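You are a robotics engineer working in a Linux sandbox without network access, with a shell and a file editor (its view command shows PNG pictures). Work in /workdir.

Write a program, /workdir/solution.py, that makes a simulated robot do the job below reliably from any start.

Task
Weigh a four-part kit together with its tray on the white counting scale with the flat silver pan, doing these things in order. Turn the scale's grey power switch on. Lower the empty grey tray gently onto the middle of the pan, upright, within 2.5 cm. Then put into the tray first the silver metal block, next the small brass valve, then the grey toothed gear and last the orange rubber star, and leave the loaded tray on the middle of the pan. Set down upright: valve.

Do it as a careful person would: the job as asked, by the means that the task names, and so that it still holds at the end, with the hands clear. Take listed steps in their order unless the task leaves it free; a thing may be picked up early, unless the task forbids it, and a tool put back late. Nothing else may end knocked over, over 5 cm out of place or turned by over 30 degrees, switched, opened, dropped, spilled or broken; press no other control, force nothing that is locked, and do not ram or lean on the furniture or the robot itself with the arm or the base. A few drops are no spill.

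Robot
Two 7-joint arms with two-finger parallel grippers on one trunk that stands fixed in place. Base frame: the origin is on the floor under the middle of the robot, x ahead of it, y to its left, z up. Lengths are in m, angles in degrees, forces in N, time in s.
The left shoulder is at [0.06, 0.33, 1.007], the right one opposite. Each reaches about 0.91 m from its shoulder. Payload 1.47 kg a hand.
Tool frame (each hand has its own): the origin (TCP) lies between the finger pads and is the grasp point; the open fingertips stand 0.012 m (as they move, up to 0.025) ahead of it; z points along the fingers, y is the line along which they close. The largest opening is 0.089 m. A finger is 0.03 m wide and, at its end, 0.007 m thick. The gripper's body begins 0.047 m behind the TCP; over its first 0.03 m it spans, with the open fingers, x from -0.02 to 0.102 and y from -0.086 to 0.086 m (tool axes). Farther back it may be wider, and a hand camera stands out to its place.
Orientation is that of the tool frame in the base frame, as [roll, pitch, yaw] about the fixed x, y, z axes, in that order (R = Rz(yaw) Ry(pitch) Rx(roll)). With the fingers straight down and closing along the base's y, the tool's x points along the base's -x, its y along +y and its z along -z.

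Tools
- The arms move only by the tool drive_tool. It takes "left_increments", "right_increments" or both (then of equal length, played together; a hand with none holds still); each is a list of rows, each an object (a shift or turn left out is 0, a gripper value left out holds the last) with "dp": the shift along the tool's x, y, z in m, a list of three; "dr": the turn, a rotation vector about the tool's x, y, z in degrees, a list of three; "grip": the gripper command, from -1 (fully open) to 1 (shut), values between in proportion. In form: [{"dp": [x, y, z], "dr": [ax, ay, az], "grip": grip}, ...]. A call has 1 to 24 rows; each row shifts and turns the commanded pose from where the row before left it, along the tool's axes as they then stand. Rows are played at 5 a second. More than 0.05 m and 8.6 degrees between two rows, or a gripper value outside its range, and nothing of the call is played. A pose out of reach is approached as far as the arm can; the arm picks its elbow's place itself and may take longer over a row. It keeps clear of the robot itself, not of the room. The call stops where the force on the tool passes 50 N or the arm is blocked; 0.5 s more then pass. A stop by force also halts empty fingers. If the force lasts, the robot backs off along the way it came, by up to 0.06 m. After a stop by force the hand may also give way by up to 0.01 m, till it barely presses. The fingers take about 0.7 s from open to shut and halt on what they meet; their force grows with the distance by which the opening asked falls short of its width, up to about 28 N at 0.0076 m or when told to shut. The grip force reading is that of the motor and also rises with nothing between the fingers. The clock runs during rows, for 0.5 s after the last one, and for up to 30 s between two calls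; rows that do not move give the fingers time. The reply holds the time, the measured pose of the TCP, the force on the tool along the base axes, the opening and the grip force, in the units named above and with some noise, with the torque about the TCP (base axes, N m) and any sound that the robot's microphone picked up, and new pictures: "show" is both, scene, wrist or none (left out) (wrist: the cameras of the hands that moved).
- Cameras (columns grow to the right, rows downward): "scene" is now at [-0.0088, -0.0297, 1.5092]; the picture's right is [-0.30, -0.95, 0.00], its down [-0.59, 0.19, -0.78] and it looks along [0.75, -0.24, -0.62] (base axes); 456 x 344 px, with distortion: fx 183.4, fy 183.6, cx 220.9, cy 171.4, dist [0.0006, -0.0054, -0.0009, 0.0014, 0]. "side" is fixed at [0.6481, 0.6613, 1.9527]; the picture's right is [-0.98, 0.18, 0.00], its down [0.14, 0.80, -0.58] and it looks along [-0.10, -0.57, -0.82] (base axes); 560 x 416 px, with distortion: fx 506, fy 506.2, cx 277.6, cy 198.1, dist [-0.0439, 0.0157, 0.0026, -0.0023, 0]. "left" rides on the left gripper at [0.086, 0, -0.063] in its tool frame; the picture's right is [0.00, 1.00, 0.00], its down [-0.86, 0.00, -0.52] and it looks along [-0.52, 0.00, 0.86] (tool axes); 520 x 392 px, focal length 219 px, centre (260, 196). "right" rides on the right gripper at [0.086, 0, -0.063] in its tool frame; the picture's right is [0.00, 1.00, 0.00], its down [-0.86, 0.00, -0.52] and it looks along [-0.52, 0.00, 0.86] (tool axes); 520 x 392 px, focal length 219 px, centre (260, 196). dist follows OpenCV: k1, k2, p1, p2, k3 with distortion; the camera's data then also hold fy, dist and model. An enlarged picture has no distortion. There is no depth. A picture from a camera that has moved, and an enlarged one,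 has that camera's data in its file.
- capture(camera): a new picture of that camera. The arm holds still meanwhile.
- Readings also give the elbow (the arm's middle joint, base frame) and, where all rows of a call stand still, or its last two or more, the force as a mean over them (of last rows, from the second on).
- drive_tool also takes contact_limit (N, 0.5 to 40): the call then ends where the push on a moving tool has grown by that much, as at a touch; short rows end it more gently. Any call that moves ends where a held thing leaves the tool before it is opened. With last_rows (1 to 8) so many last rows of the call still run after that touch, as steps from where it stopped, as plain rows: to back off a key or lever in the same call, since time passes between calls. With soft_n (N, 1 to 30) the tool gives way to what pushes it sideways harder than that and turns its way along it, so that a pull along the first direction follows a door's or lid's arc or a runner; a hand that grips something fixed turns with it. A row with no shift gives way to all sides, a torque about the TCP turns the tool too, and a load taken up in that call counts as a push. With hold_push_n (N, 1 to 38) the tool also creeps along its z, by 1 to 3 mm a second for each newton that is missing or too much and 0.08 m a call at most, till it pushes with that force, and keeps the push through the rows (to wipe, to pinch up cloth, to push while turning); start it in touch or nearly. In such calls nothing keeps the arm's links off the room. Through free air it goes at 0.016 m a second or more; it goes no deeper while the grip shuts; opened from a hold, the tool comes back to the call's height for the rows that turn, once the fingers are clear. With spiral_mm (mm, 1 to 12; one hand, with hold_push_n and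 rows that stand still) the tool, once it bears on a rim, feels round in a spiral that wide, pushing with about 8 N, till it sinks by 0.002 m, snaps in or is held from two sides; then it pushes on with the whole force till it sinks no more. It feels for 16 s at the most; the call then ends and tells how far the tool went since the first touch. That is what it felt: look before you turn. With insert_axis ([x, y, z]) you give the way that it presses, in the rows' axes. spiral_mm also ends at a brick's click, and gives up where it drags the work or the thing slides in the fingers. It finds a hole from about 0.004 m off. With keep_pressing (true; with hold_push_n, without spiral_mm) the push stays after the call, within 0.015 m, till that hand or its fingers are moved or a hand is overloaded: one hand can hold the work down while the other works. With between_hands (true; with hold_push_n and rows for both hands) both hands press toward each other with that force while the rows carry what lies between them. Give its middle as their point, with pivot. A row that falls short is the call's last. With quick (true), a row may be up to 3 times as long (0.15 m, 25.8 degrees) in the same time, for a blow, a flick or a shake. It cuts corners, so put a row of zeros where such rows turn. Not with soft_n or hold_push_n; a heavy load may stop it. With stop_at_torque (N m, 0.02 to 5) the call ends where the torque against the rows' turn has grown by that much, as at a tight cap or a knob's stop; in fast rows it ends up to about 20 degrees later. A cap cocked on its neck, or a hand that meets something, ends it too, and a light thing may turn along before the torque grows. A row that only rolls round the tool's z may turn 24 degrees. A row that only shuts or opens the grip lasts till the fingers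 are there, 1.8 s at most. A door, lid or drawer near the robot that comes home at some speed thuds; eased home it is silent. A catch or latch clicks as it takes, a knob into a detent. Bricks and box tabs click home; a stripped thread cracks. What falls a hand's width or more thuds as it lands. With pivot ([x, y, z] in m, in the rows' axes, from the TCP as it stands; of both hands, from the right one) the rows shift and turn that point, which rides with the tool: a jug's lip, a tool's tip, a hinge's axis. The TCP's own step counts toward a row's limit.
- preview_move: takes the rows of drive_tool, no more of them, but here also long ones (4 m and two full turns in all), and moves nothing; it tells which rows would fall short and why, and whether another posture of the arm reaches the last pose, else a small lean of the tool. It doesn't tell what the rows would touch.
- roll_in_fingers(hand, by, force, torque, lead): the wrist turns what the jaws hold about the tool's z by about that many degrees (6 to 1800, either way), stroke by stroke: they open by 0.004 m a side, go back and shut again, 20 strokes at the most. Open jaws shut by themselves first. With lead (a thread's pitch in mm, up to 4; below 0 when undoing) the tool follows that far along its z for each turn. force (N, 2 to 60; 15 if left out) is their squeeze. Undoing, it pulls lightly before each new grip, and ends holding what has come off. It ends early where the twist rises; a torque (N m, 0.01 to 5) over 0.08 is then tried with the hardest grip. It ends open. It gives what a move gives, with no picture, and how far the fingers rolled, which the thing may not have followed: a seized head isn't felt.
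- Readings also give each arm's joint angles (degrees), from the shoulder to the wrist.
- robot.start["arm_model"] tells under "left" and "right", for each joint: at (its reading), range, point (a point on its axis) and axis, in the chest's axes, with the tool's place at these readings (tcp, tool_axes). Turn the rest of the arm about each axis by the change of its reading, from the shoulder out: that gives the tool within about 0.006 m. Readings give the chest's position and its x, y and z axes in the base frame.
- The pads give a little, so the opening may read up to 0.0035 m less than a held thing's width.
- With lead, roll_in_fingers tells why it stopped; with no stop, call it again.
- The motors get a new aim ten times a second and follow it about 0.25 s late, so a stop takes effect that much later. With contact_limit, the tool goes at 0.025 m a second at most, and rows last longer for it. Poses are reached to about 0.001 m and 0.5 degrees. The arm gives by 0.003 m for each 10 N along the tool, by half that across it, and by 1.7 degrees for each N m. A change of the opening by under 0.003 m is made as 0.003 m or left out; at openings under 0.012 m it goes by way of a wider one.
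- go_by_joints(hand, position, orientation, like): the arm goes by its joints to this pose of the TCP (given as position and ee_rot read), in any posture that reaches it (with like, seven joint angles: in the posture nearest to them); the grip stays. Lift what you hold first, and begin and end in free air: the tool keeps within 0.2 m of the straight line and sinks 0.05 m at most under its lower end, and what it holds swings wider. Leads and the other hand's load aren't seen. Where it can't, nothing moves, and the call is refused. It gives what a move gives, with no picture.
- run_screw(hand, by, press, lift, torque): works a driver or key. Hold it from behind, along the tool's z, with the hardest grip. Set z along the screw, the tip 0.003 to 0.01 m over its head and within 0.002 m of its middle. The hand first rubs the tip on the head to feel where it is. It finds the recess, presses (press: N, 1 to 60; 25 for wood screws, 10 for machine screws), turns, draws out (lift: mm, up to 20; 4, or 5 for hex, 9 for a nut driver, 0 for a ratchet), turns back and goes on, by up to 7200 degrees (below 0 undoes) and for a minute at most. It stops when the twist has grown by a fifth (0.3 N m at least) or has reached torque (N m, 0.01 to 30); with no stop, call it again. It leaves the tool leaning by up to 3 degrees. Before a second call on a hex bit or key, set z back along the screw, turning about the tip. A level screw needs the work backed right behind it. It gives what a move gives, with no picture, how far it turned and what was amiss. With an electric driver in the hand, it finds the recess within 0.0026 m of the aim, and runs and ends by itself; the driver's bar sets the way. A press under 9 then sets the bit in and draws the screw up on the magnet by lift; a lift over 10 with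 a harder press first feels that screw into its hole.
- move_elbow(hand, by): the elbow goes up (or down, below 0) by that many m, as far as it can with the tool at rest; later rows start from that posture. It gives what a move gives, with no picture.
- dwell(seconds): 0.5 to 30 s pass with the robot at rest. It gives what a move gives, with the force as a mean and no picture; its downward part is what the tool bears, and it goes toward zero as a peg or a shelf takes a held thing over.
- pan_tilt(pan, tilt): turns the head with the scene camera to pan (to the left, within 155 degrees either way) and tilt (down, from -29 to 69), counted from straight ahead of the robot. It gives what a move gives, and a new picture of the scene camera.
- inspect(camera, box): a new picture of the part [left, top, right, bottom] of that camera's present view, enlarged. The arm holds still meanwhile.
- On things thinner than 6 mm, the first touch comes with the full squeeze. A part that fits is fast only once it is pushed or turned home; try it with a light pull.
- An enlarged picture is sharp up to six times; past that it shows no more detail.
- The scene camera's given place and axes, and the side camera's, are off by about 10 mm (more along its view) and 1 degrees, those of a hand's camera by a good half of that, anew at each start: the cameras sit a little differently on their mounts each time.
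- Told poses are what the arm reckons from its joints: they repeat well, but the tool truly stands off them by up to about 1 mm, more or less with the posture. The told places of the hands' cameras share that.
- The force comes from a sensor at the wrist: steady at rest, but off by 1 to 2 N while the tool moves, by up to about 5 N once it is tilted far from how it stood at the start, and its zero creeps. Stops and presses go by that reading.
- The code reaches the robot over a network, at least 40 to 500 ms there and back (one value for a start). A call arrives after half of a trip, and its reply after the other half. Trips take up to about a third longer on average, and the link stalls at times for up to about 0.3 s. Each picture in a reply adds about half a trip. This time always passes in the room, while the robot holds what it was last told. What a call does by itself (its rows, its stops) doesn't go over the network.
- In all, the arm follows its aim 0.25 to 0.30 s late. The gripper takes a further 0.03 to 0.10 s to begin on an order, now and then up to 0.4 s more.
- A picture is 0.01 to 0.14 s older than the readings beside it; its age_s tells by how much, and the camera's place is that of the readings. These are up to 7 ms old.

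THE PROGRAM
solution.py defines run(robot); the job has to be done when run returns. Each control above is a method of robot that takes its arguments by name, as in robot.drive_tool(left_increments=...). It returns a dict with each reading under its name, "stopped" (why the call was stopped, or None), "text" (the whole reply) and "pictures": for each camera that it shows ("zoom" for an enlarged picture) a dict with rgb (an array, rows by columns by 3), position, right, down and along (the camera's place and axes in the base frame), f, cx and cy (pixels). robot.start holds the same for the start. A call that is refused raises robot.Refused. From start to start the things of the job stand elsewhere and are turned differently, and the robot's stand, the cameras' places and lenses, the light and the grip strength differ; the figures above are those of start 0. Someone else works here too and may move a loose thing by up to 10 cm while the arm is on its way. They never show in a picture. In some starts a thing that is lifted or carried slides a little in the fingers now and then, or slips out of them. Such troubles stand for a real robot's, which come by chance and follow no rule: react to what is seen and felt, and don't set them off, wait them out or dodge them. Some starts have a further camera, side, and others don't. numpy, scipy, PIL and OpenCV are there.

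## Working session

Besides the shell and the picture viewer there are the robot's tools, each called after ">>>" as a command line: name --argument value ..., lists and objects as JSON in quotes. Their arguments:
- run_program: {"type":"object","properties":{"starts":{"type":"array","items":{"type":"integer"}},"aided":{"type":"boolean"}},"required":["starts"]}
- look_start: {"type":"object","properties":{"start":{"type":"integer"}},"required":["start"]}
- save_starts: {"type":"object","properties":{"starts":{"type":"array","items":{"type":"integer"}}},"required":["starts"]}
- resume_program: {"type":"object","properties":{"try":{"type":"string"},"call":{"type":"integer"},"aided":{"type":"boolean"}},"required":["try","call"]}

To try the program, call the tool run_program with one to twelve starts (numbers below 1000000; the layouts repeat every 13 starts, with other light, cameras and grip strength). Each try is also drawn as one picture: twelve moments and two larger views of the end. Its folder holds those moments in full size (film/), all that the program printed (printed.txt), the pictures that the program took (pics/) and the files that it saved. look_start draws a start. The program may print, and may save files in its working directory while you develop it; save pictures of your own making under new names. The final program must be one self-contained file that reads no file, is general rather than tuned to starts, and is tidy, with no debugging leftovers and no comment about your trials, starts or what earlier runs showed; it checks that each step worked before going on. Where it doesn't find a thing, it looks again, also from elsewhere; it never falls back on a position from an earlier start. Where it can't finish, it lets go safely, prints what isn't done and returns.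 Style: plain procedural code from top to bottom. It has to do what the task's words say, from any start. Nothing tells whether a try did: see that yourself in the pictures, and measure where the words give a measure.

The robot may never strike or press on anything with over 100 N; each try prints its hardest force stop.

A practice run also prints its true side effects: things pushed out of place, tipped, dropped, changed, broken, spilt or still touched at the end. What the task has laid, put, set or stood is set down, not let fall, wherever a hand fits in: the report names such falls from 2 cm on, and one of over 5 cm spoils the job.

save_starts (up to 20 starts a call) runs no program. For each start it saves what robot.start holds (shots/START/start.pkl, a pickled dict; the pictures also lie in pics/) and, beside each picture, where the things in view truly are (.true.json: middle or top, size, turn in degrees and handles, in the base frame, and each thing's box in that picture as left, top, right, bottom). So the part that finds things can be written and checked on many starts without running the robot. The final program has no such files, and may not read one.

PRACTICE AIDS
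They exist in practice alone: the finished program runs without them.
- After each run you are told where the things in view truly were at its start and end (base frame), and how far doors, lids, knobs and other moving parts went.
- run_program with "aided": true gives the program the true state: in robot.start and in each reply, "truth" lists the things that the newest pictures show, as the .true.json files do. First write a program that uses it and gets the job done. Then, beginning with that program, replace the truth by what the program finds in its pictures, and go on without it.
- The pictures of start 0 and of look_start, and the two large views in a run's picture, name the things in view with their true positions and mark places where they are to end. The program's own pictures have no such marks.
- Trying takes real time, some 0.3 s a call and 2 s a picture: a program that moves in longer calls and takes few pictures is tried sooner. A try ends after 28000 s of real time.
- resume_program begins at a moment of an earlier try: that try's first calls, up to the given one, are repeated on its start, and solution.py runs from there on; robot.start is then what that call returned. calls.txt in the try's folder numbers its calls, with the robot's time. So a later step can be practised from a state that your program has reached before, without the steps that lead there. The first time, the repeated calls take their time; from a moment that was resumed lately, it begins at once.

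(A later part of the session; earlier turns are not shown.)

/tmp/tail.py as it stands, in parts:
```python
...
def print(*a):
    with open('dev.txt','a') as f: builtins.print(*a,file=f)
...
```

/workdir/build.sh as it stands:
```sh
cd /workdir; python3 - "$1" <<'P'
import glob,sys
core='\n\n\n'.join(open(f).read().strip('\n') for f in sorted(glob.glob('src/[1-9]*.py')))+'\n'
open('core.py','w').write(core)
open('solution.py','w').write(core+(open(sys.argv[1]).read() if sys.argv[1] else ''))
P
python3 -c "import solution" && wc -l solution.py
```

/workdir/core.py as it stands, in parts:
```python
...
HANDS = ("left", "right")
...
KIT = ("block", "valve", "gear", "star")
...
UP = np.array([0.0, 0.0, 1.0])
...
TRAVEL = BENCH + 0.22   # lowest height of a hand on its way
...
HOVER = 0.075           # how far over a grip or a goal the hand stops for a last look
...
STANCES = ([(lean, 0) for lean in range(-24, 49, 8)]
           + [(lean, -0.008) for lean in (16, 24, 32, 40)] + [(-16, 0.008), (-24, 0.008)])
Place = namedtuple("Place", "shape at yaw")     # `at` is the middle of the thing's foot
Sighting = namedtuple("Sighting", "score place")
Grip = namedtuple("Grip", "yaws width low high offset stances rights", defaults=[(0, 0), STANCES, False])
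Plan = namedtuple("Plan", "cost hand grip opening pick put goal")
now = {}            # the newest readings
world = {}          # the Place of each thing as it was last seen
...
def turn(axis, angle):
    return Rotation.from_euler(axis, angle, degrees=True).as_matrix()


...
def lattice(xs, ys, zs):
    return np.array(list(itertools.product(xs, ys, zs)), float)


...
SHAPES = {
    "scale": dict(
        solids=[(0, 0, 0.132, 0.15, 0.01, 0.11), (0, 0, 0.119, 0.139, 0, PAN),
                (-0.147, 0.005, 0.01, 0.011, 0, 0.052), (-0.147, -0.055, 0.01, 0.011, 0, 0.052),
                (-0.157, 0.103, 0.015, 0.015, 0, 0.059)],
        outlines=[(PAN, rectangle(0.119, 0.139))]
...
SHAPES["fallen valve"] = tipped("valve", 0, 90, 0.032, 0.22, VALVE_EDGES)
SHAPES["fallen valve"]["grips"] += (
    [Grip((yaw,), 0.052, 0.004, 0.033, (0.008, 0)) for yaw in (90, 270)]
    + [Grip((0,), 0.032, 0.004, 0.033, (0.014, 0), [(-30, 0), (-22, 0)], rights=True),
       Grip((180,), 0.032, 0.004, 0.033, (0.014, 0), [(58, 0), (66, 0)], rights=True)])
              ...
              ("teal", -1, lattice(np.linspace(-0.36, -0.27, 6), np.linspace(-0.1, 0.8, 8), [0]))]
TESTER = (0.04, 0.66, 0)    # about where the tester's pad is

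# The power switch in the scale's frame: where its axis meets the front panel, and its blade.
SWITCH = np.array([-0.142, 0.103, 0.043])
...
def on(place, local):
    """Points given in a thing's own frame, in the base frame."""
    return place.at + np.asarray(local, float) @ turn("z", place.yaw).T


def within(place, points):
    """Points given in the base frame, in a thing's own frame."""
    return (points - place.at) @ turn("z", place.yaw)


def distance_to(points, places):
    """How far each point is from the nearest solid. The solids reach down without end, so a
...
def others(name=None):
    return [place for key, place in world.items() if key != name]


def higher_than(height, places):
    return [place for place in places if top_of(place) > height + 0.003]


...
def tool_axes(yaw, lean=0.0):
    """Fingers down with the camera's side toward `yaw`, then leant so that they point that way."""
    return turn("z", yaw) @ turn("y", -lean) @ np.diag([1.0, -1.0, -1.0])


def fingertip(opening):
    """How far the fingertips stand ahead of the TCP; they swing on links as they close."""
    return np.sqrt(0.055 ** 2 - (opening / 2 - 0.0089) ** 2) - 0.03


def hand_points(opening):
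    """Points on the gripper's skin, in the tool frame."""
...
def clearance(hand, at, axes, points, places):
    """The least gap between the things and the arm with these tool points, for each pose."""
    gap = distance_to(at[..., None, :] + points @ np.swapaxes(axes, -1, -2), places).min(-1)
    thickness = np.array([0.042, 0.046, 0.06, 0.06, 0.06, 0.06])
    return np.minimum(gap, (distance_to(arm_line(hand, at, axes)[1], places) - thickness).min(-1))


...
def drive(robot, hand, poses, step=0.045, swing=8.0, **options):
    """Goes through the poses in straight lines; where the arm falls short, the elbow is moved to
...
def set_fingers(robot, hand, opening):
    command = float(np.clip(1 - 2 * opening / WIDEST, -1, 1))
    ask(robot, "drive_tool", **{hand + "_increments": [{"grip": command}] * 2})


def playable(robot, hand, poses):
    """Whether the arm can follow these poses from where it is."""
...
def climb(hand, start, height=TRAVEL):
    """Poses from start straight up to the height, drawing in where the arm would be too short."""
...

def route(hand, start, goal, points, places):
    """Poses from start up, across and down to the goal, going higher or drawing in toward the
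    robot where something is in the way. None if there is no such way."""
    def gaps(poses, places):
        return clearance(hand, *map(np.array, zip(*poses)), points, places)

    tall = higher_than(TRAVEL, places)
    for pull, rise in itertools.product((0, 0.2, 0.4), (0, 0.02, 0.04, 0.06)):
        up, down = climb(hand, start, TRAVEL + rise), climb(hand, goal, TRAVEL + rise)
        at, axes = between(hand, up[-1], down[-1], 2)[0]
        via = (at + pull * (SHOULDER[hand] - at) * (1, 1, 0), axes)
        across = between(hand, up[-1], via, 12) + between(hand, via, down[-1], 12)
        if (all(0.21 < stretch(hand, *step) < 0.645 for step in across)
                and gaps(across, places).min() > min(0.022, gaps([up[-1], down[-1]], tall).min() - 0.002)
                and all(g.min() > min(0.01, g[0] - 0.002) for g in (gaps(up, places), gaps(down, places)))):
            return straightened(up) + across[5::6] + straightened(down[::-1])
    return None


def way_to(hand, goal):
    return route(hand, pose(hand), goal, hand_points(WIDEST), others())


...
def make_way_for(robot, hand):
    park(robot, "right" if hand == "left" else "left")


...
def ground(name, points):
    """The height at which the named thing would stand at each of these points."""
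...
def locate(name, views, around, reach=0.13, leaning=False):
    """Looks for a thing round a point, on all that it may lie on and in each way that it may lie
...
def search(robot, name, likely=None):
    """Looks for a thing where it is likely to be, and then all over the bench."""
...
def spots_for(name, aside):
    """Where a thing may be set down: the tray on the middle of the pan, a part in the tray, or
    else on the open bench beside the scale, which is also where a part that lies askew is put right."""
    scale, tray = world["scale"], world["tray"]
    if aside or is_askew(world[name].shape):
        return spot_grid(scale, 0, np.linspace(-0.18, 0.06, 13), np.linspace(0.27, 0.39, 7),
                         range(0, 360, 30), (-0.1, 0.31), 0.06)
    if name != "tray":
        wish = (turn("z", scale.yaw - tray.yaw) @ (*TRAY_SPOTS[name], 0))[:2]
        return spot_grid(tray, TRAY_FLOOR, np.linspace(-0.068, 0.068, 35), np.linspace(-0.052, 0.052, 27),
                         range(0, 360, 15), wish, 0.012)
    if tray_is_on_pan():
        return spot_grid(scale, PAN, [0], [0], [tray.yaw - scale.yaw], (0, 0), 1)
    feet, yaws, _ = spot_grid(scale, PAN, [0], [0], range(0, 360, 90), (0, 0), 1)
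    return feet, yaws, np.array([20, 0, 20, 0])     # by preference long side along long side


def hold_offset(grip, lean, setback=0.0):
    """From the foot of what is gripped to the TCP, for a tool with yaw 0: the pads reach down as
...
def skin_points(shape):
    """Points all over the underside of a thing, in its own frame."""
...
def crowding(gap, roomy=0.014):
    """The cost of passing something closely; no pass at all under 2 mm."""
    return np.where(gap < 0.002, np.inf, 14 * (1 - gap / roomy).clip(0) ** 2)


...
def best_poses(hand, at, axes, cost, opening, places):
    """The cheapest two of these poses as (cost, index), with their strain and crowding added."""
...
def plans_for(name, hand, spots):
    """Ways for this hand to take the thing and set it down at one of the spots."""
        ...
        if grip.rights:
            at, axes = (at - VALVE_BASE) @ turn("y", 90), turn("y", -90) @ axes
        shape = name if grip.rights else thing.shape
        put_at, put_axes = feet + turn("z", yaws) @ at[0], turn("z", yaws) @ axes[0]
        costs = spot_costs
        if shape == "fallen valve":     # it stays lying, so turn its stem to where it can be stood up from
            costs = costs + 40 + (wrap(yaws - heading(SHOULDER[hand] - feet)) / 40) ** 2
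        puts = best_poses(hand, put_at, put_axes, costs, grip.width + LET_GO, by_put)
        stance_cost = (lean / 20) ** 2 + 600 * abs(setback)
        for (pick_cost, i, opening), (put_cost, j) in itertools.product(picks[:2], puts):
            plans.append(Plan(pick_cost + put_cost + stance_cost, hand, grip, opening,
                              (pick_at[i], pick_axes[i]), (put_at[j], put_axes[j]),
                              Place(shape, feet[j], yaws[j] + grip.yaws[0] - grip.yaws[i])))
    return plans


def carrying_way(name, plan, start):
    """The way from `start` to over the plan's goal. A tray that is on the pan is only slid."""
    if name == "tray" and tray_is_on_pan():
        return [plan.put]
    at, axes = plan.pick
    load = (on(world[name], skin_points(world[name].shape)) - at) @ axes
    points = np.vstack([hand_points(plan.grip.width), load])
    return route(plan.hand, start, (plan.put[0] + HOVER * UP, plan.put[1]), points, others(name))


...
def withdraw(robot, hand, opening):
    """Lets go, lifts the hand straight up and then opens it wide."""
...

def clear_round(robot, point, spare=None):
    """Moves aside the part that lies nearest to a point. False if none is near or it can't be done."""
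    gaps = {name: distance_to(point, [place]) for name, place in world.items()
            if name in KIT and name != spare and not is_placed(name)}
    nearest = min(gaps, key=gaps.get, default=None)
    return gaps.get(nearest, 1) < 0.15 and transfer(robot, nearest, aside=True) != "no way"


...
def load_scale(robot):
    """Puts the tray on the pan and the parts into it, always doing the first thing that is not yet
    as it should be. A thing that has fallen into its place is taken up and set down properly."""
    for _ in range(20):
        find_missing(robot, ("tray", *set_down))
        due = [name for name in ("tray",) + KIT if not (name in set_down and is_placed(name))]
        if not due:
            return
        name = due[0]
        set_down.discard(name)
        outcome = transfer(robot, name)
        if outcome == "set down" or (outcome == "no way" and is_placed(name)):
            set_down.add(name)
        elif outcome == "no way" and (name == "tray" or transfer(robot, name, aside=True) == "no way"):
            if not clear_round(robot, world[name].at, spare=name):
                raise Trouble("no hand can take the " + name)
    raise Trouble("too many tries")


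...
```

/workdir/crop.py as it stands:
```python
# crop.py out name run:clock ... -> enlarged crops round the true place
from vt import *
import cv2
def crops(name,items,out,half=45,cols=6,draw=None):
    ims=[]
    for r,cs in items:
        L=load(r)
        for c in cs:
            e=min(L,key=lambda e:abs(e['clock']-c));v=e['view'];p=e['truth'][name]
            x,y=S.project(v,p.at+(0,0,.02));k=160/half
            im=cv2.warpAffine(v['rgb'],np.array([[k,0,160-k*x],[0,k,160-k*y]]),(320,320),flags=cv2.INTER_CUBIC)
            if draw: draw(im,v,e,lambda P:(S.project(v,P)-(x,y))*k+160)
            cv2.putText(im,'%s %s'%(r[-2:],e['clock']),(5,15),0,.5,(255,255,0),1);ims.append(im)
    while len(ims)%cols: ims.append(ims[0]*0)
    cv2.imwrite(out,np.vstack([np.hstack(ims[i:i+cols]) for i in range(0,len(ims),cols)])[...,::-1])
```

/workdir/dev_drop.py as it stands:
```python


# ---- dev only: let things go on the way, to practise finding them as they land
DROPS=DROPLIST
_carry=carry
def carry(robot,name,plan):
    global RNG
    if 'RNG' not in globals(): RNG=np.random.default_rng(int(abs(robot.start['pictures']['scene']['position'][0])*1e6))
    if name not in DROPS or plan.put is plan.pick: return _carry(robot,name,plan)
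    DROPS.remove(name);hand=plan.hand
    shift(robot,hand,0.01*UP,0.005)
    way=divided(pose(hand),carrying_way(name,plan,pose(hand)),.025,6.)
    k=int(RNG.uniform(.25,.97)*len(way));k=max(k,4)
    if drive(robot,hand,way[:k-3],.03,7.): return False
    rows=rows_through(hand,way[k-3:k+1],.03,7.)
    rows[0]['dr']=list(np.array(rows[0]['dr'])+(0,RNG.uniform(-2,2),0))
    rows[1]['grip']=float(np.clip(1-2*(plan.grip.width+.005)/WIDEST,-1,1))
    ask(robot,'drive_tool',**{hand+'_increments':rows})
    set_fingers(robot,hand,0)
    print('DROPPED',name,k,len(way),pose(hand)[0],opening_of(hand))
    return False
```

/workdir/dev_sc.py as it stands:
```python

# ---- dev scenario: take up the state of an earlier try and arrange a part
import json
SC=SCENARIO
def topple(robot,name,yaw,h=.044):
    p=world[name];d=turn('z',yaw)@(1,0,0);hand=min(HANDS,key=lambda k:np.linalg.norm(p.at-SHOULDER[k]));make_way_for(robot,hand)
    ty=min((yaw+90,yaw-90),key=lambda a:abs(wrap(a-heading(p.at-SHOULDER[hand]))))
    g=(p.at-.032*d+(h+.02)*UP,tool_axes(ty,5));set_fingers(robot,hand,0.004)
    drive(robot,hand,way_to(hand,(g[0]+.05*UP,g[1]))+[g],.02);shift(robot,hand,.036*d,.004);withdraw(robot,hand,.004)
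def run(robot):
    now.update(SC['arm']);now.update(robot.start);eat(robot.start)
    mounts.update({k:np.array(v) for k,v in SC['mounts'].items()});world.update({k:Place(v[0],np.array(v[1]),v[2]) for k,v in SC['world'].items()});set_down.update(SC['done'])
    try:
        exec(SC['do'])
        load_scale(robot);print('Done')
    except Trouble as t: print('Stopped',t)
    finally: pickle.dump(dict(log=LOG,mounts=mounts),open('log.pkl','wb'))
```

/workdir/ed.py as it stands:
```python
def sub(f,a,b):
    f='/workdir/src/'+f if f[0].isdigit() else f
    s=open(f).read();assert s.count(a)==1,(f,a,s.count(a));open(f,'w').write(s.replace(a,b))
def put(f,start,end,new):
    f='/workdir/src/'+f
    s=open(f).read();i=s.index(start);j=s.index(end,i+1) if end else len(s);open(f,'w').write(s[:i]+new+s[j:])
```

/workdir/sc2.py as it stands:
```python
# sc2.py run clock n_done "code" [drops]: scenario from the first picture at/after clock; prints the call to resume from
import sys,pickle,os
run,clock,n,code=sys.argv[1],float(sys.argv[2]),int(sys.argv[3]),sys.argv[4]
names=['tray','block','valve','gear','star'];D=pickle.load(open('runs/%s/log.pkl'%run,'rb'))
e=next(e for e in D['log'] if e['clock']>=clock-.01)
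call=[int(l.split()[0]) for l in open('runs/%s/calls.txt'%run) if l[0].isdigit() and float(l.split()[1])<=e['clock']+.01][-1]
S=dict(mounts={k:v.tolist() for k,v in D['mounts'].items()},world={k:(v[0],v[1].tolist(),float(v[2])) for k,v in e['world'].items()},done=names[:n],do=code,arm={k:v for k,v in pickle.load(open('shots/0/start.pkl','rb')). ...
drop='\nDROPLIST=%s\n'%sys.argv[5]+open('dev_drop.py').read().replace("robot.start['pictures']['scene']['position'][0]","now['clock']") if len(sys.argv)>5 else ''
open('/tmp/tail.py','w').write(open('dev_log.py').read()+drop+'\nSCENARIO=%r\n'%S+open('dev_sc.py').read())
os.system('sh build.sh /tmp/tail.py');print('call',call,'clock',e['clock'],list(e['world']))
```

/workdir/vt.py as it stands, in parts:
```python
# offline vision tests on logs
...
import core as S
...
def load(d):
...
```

```bash
cd /workdir
cat > t16.py <<'E'
from vt import *
from core import *
import core,sys
st=pickle.load(open('shots/0/start.pkl','rb'));now.update(st)
L=load('029_start117');W={k:Place(*v) for k,v in L[-1]['world'].items()};print({k:(v.shape,v.at.round(3),round(v.yaw)) for k,v in W.items()})
world.update(W)
base=list(SHAPES['fallen valve']['grips'])
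def test(grips,places):
    SHAPES['fallen valve']['grips']=grips;out=''
    for p in places:
        world['valve']=p;ok=False
        for hand in HANDS:
            for grip in grips:
                for lean,setback in grip.stances:
                    at=turn("z",grip.yaws)@hold_offset(grip,lean,setback)+(*grip.offset,0);axes=tool_axes(np.array(grip.yaws),lean)
                    op=grip.width+.012+(.012 if len(grip.yaws)>1 else 0)
                    if best_poses(hand,on(p,at),turn('z',p.yaw)@axes,np.zeros(len(at)),op,higher_than(p.at[2],others('valve'))): ok=True;break
                if ok:break
        out+='#' if ok else '.'
    return out
g=base[0]
wide=base+[g._replace(yaws=(y-25,y+25)) for y in (0,180)]
wider=base+[g._replace(yaws=(y-25,y+25,y-45,y+45)) for y in (0,180)]
for k in ('block','gear','star'): world.pop(k)
for u,v in((.111,.19),(.06,.19),(0,.19),(-.08,.19),(0,.2),(.111,.21),(-.18,.05),(-.175,-.1),(-.19,.1)):
    P=[Place('fallen valve',on(W['scale'],(u,v,0)),y) for y in range(0,360,15)]
    print(u,v,*[test(G,P) for G in(base,wide,wider)],flush=True)
E
sh build.sh; timeout 560 python3 t16.py
```

```text
1335 solution.py
{'scale': ('scale', array([ 0.68, -0.1 ,  0.8 ]), 1), 'tester': ('tester', array([0.72 , 0.559, 0.8  ]), 0), 'tray': ('tray', array([ 0.68 , -0.099,  0.926]), 91), 'silencer': ('silencer', array([0.841, 0.22 , 0.8  ]), 1), 'block': ('block', array([0.577, 0.189, 0.8  ]), 151), 'gear': ('gear', array([0.62 , 0.273, 0.8  ]), 3), 'star': ('star', array([0.516, 0.236, 0.8  ]), 40), 'valve': ('fallen valve', array([0.788, 0.09 , 0.8  ]), 319)}
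0.111 0.19 .##....###...#.....##... .##..#####...#...#####.. .##.########.#..########
0.06 0.19 ###...####..##....###... ###.######..##..######.. ##############.#########
0 0.19 ###.##########..#####..# ##############.#######.# ########################
-0.08 0.19 ##############..#####..# ##############.#######.# ########################
0 0.2 ######################## ######################## ########################
0.111 0.21 .......####..##....####. ......#####..##...#####. .#..########.##.########
-0.18 0.05 ####...#########.#.....# ####...#########.#.....# #####..###########....##
-0.175 -0.1 ####..##############..## #####.##############..## ####################.###
-0.19 0.1 ##.######.#####..#####.. ######################## ########################
```

```bash
cd /workdir; python3 - <<'E'
from ed import *
sub('1_shapes.py','''Grip = namedtuple("Grip", "yaws width low high offset stances rights", defaults=[(0, 0), STANCES, False])''',
'''Grip = namedtuple("Grip", "yaws width low high offset stances rights cost",
                  defaults=[(0, 0), STANCES, False, 0])''')
sub('1_shapes.py','''SHAPES["fallen valve"]["grips"] += (
    [Grip((yaw,), 0.052, 0.004, 0.033, (0.008, 0)) for yaw in (90, 270)]
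''','''
# It may also be taken by its ends, or off square so that the pads swing it round, or in a way
# that rights it: with the hand leant so far that it can turn by a right angle.
SHAPES["fallen valve"]["grips"] += (
    [Grip((yaw,), 0.052, 0.004, 0.033, (0.008, 0), cost=3) for yaw in (90, 270)]
    + [Grip((yaw, yaw - 27, yaw + 27), 0.044, 0.004, 0.033, cost=6) for yaw in (0, 180)]
''')
sub('6_plan.py','stance_cost = (lean / 20) ** 2 + 600 * abs(setback)','stance_cost = grip.cost + (lean / 20) ** 2 + 600 * abs(setback)')
sub('2_motion.py','''def route(hand, start, goal, points, places):
    """Poses from start up, across and down to the goal, going higher or drawing in toward the
    robot where something is in the way. None if there is no such way."""''','''def route(hand, start, goal, points, places, lowest=TRAVEL):
    """Poses from start up, across and down to the goal, going higher or drawing in toward the
    robot where something is in the way. None if there is no such way."""''')
sub('2_motion.py','''    for pull, rise in itertools.product((0, 0.2, 0.4), (0, 0.02, 0.04, 0.06)):
        up, down = climb(hand, start, TRAVEL + rise), climb(hand, goal, TRAVEL + rise)''','''    for pull, height in itertools.product((0, 0.2, 0.4), np.arange(lowest, TRAVEL + 0.07, 0.02)):
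        up, down = climb(hand, start, height), climb(hand, goal, height)''')
sub('6_plan.py','''    """The way from `start` to over the plan's goal. A tray that is on the pan is only slid."""''','''    """The way from `start` to over the plan's goal, no higher than it has to be. A tray that is on
    the pan is only slid."""''')
sub('6_plan.py','''    return route(plan.hand, start, (plan.put[0] + HOVER * UP, plan.put[1]), points, others(name))''','''    over = plan.put[0] + HOVER * UP
    return route(plan.hand, start, (over, plan.put[1]), points, others(name), min(over[2], TRAVEL))''')
sub('8_job.py','for _ in range(20):','for _ in range(30):')
E
grep -n "def climb" -A10 src/2_motion.py; cat > t17.py <<'E'
from vt import *
from core import *
import core,sys
st=pickle.load(open('shots/0/start.pkl','rb'));now.update(st)
for r,c in(('029_start117',560),('029_start126',330),('029_start122',330),('029_start125',330)):
    L=load(r);E=[e for e in L if e['world'].get('valve',[''])[0]=='fallen valve'];e=E[0];world.clear();world.update({k:Place(*v) for k,v in e['world'].items()})
    t=time.time();spots=spots_for('valve',False);P=sorted((p for h in HANDS for p in plans_for('valve',h,spots)),key=rating)
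    print(r,within(world['scale'],world['valve'].at).round(3),len(P),'%.0fs'%(time.time()-t))
    for p in P[:2]:
        w=carrying_way('valve',p,p.pick);print('  ',p.hand,'%.1f'%p.cost,p.grip.yaws,p.grip.rights,p.opening,w and [a.round(2).tolist() for a,_ in w])
E
sh build.sh; python3 t17.py
```

```text
167:def climb(hand, start, height=TRAVEL):
168-    """Poses from start straight up to the height, drawing in where the arm would be too short."""
169-    (at, axes), poses = start, [start]
170-    for z in np.arange(at[2], height, 0.025):
171-        at = np.r_[at[:2], min(z + 0.025, height)]
172-        while stretch(hand, at, axes) > 0.636:
173-            at = at + 0.004 * (SHOULDER[hand] - at) * (1, 1, 0)
174-        poses.append((at, axes))
175-    return poses
176-
177-
1342 solution.py
029_start117 [0.111 0.189 0.   ] 8 0s
   left 67.8 (180, 153, 207) False 0.055999999999999994 [[0.78, 0.1, 0.88], [0.78, 0.1, 0.93], [0.77, 0.1, 0.96], [0.77, 0.1, 0.97], [0.66, 0.14, 0.97], [0.55, 0.18, 0.97], [0.57, 0.18, 0.97], [0.59, 0.18, 0.97], [0.59, 0.18, 0.91]]
   left 67.8 (180, 153, 207) False 0.068 [[0.78, 0.1, 0.88], [0.78, 0.1, 0.93], [0.77, 0.1, 0.96], [0.77, 0.1, 0.97], [0.66, 0.14, 0.97], [0.55, 0.18, 0.97], [0.57, 0.18, 0.97], [0.59, 0.18, 0.97], [0.59, 0.18, 0.91]]
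029_start126 [-0.145  0.291  0.   ] 676 3s
   right 6.1 (0,) True 0.056 [[0.47, 0.2, 0.91], [0.48, 0.2, 0.91], [0.49, 0.19, 0.91], [0.5, 0.19, 0.91], [0.52, 0.18, 0.91], [0.52, 0.18, 0.91]]
   right 6.1 (0,) True 0.056 [[0.47, 0.2, 0.91], [0.48, 0.2, 0.91], [0.49, 0.2, 0.91], [0.5, 0.19, 0.91], [0.51, 0.19, 0.91], [0.51, 0.19, 0.91]]
029_start122 [0.009 0.017 0.13 ] 220 1s
   right 5.7 (0,) True 0.056 [[0.68, -0.05, 1.05], [0.59, -0.02, 1.05], [0.5, 0.02, 1.05], [0.52, 0.14, 1.05], [0.54, 0.26, 1.05], [0.54, 0.26, 0.91]]
   right 5.8 (0,) True 0.056 [[0.68, -0.05, 1.05], [0.6, -0.01, 1.05], [0.51, 0.03, 1.05], [0.54, 0.15, 1.05], [0.56, 0.28, 1.05], [0.56, 0.28, 0.91]]
029_start125 [-0.093  0.223  0.   ] 256 1s
   left 6.0 (0,) True 0.056 [[0.53, 0.19, 0.91], [0.53, 0.2, 0.91], [0.52, 0.21, 0.91], [0.52, 0.23, 0.91], [0.52, 0.24, 0.91], [0.52, 0.24, 0.91]]
   left 6.0 (0,) True 0.056 [[0.53, 0.19, 0.91], [0.52, 0.21, 0.91], [0.51, 0.23, 0.91], [0.51, 0.25, 0.91], [0.5, 0.27, 0.91], [0.5, 0.27, 0.91]]
```

```bash
cd /workdir; grep -E "^[0-9].*(gear|valve)" runs/027_start109/dev.txt | cut -c1-60; python3 sc2.py 027_start109 $(grep -E "^[0-9.]+ gear" runs/027_start109/dev.txt | head -1 | awk '{print $1-12}') 3 "
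G=globals();old=dict(world);sf=spots_for
G['spots_for']=lambda n,a:spot_grid(old['scale'],PAN,[.035],[-.06],[old['tray'].yaw-old['scale'].yaw],(0,0),1) if 0 else spot_grid(world['scale'],PAN,[.035],[-.06],[world['tray'].yaw-world['scale'].yaw],(0,0),1)
print('MOVE',transfer(robot,'tray'),world);G['spots_for']=sf;world.update(old)
"
```

```text
286.2 valve left cost 5.1 open 0.056 lean 32 twist -30 27 [0
356.7 gear left cost 2.8 open 0.083 lean 16 twist -4 30 [-0.
1435 solution.py
call 173 clock 346.4 ['scale', 'tester', 'tray', 'silencer', 'block', 'valve', 'gear', 'star']
```

>>> resume_program --try "027_start109" --call 173 --aided true

```text
start 109: the program ran to its end; ended at 760 s after 218 calls; force stops 0; side effects: stock spider tipped; picture: runs/030_start109/film.png
truly, at the start (base frame, m): counting scale power switch middle [0.526, 0.053, 0.843], turned to 0.0 degrees (shut 0.0, open 90.0); counting tray middle [0.742, -0.388, 0.82], turned -90.0 degrees; scale pan top [0.68, -0.05, 0.926], turned -90.0 degrees; valve block middle [0.524, 0.148, 0.822], turned -127.0 degrees; counting tray top [0.742, -0.388, 0.804], turned -90.0 degrees; poppet valve middle [0.61, 0.165, 0.82], turned -53.0 degrees; hardened pump gear middle [0.465, 0.355, 0.809], turned -14.0 degrees; coupling spider middle [0.719, 0.21, 0.807], turned -109.0 degrees; counting scale tare button middle [0.529, -0.045, 0.84], slid to -0.0 (shut 0.0, open 0.004); poppet stem middle [0.61, 0.165, 0.854], slid to -0.0 (shut 0.0, open 0.008); counting scale sample button middle [0.529, -0.105, 0.84], slid to -0.0 (shut 0.0, open 0.004); scale pan middle [0.68, -0.05, 0.921], slid to -0.0 (shut 0.0, open 0.005)
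truly, at the end (base frame, m): counting scale power switch middle [0.526, 0.054, 0.843], turned to 89.4 degrees (shut 0.0, open 90.0); counting tray middle [0.679, -0.05, 0.945], turned 0.0 degrees; scale pan top [0.68, -0.05, 0.925], turned -90.0 degrees; valve block middle [0.714, -0.083, 0.952], turned -90.0 degrees; counting tray top [0.679, -0.05, 0.929], turned 0.0 degrees; poppet valve middle [0.722, -0.003, 0.949], turned -6.0 degrees; hardened pump gear middle [0.65, -0.014, 0.938], turned 47.0 degrees; coupling spider middle [0.752, 0.151, 0.818], turned -35.0 degrees; length gauge probe middle [0.7, -0.77, 1.099], slid to 0.0 (shut 0.0, open 0.08)
truly, parts that move: counting scale power switch turns from 0 (shut) to 90 (open) degrees: 0 at the start, 0 to 90 on the way, 89.4 at the end; counting scale tare button slides from 0 (shut) to 4 (open) mm: -0 at the start, -0 to -0 on the way, -0 at the end; poppet stem slides from 0 (shut) to 8 (open) mm: -0 at the start, -0 to -0 on the way, -0 at the end; counting scale sample button slides from 0 (shut) to 4 (open) mm: -0 at the start, -0 to -0 on the way, -0 at the end; scale pan slides from 0 (shut) to 5 (open) mm: -0 at the start, -0 to 0.5 on the way, 0.5 at the end; air decay tester sealing pad slides from 0 (shut) to 80 (open) mm: 0 at the start, 0 to 0 on the way, 0 at the end; length gauge power switch turns from 0 (shut) to 90 (open) degrees: 0 at the start, 0 to 0 on the way, 0 at the end; length gauge probe slides from 0 (shut) to 80 (open) mm: 0 at the start, 0 to 0 on the way, 0 at the end
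```

```bash
cd /workdir; grep -v -E "mounts|ARM" runs/030_start109/dev.txt | cut -c1-110 | head -70
```

```text
346.4 tray right cost 2.2 open 0.028 lean 0 twist 63 69 [ 0.035 -0.06   0.126] 1.1s
   see 352.6 tray 1 1.60  -1,-1,0/-0 1s
   near 359.7 tray 0.45 of 0.24 4mm
   grip True 0.004 17.6 put z 0.9596
   see 389.3 tray 3 2.19  -0,-1,0/0 1s
   see 389.3 block 3 1.63  -2,-0,0/-0 1s
   see 389.3 valve 3 1.51  -1,-1,0/-0 0s
MOVE set down {'scale': Place(shape='scale', at=array([ 0.67892486, -0.05120318,  0.8       ]), yaw=-0.0140966
398.5 gear left cost 2.8 open 0.083 lean 16 twist -4 30 [-0.028  0.035  0.13 ] 17.6s
   see 405.4 gear 1 2.01  -1,-0,0/3 0s
   near 411.5 gear 1.10 of 1.00 0mm
   grip True 0.0587 19.6 put z 0.9568
   near 424.1 tray 0.07 of 0.74 3mm
the gear goes back: its way or its goal has changed
   stop 439.0 l  the force on the tool changed  [0.4631, 0.3545, 0.8303] [0.1, 0.1, -2.4] 0.0587
   stop 440.5 l  the force on the tool changed  [0.4632, 0.3545, 0.8302] [-0.1, 0.2, -2.6] 0.0587
   see 470.3 gear 3 2.09  -0,-1,0/3 1s
   see 496.1 tray 3 1.82  -1,-1,0/0 2s
   see 496.1 block 3 1.61  -2,0,0/-0 2s
   see 496.1 valve 3 1.34  -1,-0,0/-0 0s
496.1 tray right cost 2.2 open 0.028 lean 0 twist 69 63 [0.    0.    0.126] 10.3s
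   see 505.6 tray 1 1.94  -0,-1,0/0 1s
   near 512.8 tray 0.36 of 0.26 2mm
   grip True 0.004 18.3 put z 0.9596
   see 543.6 tray 3 1.85  -1,-1,0/0 1s
   see 543.6 block 3 1.71  -1,-1,0/-0 1s
   see 543.6 valve 3 1.54  -1,-1,0/-0 0s
553.5 gear left cost 2.8 open 0.083 lean 16 twist 6 31 [-0.029  0.036  0.13 ] 22.4s
   see 560.4 gear 1 2.19  -0,-1,0/3 0s
   near 566.5 gear -0.05 of 1.00 4mm
   grip False 0.0835 0.0 put z 0.9568
the gear could not be gripped where it was
   see 596.6 gear 3 2.08  -1,-0,0/3 1s
596.6 gear left cost 3.1 open 0.083 lean 16 twist -56 31 [-0.029  0.036  0.13 ] 5.9s
   see 604.7 gear 1 2.36  -1,-0,0/3 0s
   near 611.0 gear 1.19 of 1.00 1mm
   grip True 0.0583 19.5 put z 0.9568
   near 622.0 tray 1.06 of 0.74 0mm
   stop 628.9 l  the force on the tool changed  [0.6483, -0.0145, 0.9564] [0.5, -0.1, -2.0] 0.0583
   see 660.4 tray 3 1.94  -1,-1,1/0 1s
   see 660.4 block 3 2.00  -1,-1,1/-0 1s
   see 660.4 valve 3 1.83  -1,-1,1/-0 0s
   see 660.4 gear 3 2.01  -1,-1,1/3 0s
670.1 star left cost 4.2 open 0.065 lean 24 twist 20 26 [-0.033 -0.044  0.13 ] 21.4s
   see 677.8 star 1 2.26  -0,-0,0/-0 0s
   near 683.9 star 1.93 of 1.00 0mm
   grip True 0.0392 19.2 put z 0.9603
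   stop 690.5 l  the held thing left the tool; ['heard: thud, thud'] [0.6951, 0.1275, 1.0239] [-0.4, 0.6, -0.2
the star slipped out
   see 720.2 star 3 0.89 0.37 0.41 0.37 0.36 NOT FOUND 6s
   see 720.2 star 3 1.03 1.09 1.16 1.24 0.92 1.10 0.80 0.88 leaning star 3 -1,-2,0/-111 TILT 141 87s
star no plan
star no plan
Stopped no hand can take the star
```

```bash
cd /workdir; python3 - <<'E'
from crop import *
L=load('030_start109');cs=[e['clock'] for e in L][-3:]
crops('star',[('030_start109',cs)],'/tmp/c.png',half=60,cols=3)
print(L[-1]['truth']['star'])
E
```

```text
Place(shape='star', at=array([0.752, 0.151, 0.8  ]), yaw=-26.0)
```

View /tmp/c.png

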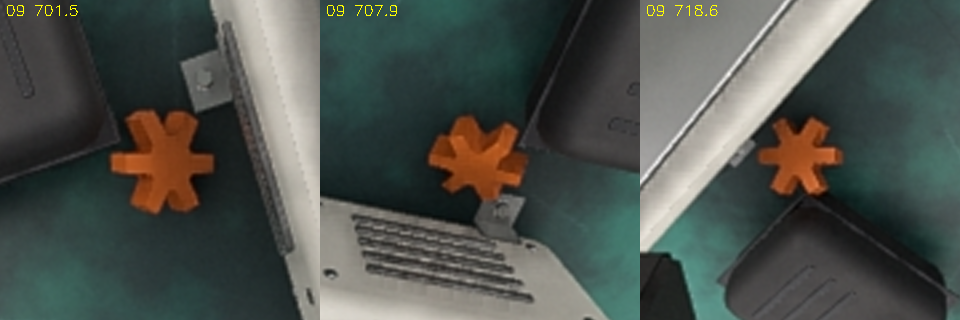

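```bash
cd /workdir; python3 - <<'E'
from ed import *
sub('1_shapes.py','''TESTER = (0.04, 0.66, 0)    # about where the tester's pad is
''','''TESTER = (0.04, 0.66, 0)        # about where the tester's pad is
OPEN_BENCH = (-0.1, 0.31, 0)    # the middle of the room between the two machines
''')
sub('6_plan.py','range(0, 360, 30), (-0.1, 0.31), 0.06)','range(0, 360, 30), OPEN_BENCH[:2], 0.06)')
s=open('src/6_plan.py').read().rstrip('\n')+'''


def pushes_for(name):
    """Ways to push a thing toward the open bench with the shut fingertips, best first, as (cost,
    hand, first pose, last pose)."""
    thing, scale, points = world[name], world["scale"], hand_points(0)
    skin, places = on(thing, skin_points(thing.shape)), higher_than(thing.at[2], others(name))
    yaw, lean, roll = lattice(range(0, 360, 30), range(-30, 46, 15), range(-30, 31, 15)).T
    axes = tool_axes(yaw, lean) @ turn("x", roll)
    over_tip = np.column_stack([-fingertip(0) * axes[:, :2, 2], 0.004 - (axes[:, 2] @ points.T).min(1)])
    pushes = []
    for ahead, length in itertools.product(turn("z", range(0, 360, 15))[..., 0], (0.03, 0.07)):
        gaps = distance_to(skin + np.linspace(0, length * ahead, 5)[:, None], places).min(1)
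        goal = thing.at + length * ahead
        if (gaps.min() < min(gaps[0], 0.004) - 0.002 or within(scale, goal)[0] < -0.2
                or abs(ground(name, goal[None])[0] - goal[2]) > 0.001):
            continue
        merit = crowding(gaps[-1], 0.06) + np.linalg.norm(goal - on(scale, OPEN_BENCH)) / 0.01
        rear = thing.at + ((skin - thing.at) @ ahead).min() * ahead + over_tip
        for hand in HANDS:
            gap = np.min([clearance(hand, rear + k * length * ahead, axes, points, places) for k in (0, 0.5, 1)], 0)
            cost = merit + crowding(gap) + (lean / 25) ** 2 + (roll / 25) ** 2
            pushes += [(total + back / 0.006, hand, (rear[k] - back * ahead, axes[k]), (rear[k] + length * ahead, axes[k]))
                       for back in (0.014, 0.024, 0.036)
                       for total, k in best_poses(hand, rear - back * ahead, axes, cost, 0, places + [thing])]
    return sorted(pushes, key=lambda push: push[0])
'''
open('src/6_plan.py','w').write(s)
sub('7_pick.py','''def clear_round(''','''def push_clear(robot, name):
    """Pushes a part that can't be gripped away from what hems it in. False if there is no way to."""
    for _, hand, first, last in pushes_for(name)[:40]:
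        make_way_for(robot, hand)
        way = way_to(hand, climb(hand, first, first[0][2] + HOVER)[-1])
        if way and playable(robot, hand, way + [first, last]):
            set_fingers(robot, hand, 0)
            if not drive(robot, hand, way + [(first[0] + 0.06 * UP, first[1])]):
                drive(robot, hand, [first, last], 0.005, contact_limit=10)
            withdraw(robot, hand, 0)
            search(robot, name, np.r_[last[0][:2], world[name].at[2]])
            return True
    return False


def clear_round(''')
sub('8_job.py','''            if not clear_round(robot, world[name].at, spare=name):
''','''            if not (name in KIT and push_clear(robot, name) or clear_round(robot, world[name].at, name)):
''')
E
cat > t18.py <<'E'
from vt import *
from core import *
import core,sys
st=pickle.load(open('shots/0/start.pkl','rb'));now.update(st)
def show(name,tag):
    t=time.time();P=pushes_for(name);s=world['scale'];print(tag,world[name].shape,within(s,world[name].at).round(3),round(world[name].yaw),len(P),'%.0fs'%(time.time()-t))
    for c,h,a,b in P[:3]: print('   %.1f'%c,h,within(s,a[0]).round(3),within(s,b[0]).round(3),a[1][:,2].round(2),a[1][:,1].round(2))
def W(r,t0=None,t1=None,name=None):
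    L=load(r);E=L[-3:] if t0 is None else [e for e in L if t0-.5<e['clock']<t1+.5];world.clear();world.update({k:Place(*v) for k,v in E[-1]['world'].items()})
    if name: world.pop(name,None);t=E[-1]['truth'][name];locate(name,[e['view'] for e in E],np.r_[t.at[:2],.8],.04,True)
if __name__=='__main__':
    W('030_start109',name='star');show('star','109')
    W('025_start43');show('block','43')
    W('020_start33',244,263,'valve');show('valve','33')
    W('029_start117');show('valve','117')
E
sh build.sh; python3 t18.py
```

```text
1384 solution.py
109 leaning star 2 [0.071 0.201 0.   ] 254 0 1s
43 block on its side [0.141 0.238 0.   ] 84 59 3s
   36.7 left [0.093 0.262 0.029] [0.131 0.24  0.029] [ 0.26 -0.   -0.97] [ 0.97 -0.    0.26]
   37.8 left [0.087 0.262 0.029] [0.125 0.24  0.029] [ 0.5  -0.   -0.87] [ 0.87 -0.    0.5 ]
   38.7 left [0.082 0.264 0.033] [0.129 0.237 0.033] [ 0.35  0.1  -0.93] [-0.42 -0.87 -0.25]
33 leaning valve 2 [-0.166  0.056  0.   ] 114 0 1s
117 fallen valve [0.111 0.189 0.   ] 319 41 3s
   41.0 left [0.059 0.201 0.033] [0.153 0.2   0.033] [-0.   -0.5  -0.87] [-1.  0.  0.]
   41.2 left [0.057 0.197 0.033] [0.151 0.197 0.033] [ 0.1  -0.35 -0.93] [ 0.87 -0.42  0.25]
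   41.8 left [0.047 0.201 0.033] [0.153 0.2   0.033] [-0.   -0.5  -0.87] [-1.  0.  0.]
```

```bash
cd /workdir && wc -l src/*.py && cat build.sh && awk 'length>110 {print FILENAME": "FNR}' src/*.py
```

```text
  267 src/1_shapes.py
  267 src/2_motion.py
  133 src/3_vision.py
  193 src/4_find.py
   86 src/5_look.py
  169 src/6_plan.py
  139 src/7_pick.py
  130 src/8_job.py
 1384 total
cd /workdir; python3 - "$1" <<'P'
import glob,sys
core='\n\n\n'.join(open(f).read().strip('\n') for f in sorted(glob.glob('src/[1-9]*.py')))+'\n'
open('core.py','w').write(core)
open('solution.py','w').write(core+(open(sys.argv[1]).read() if sys.argv[1] else ''))
P
python3 -c "import solution" && wc -l solution.py
src/6_plan.py: 164
src/6_plan.py: 166
```

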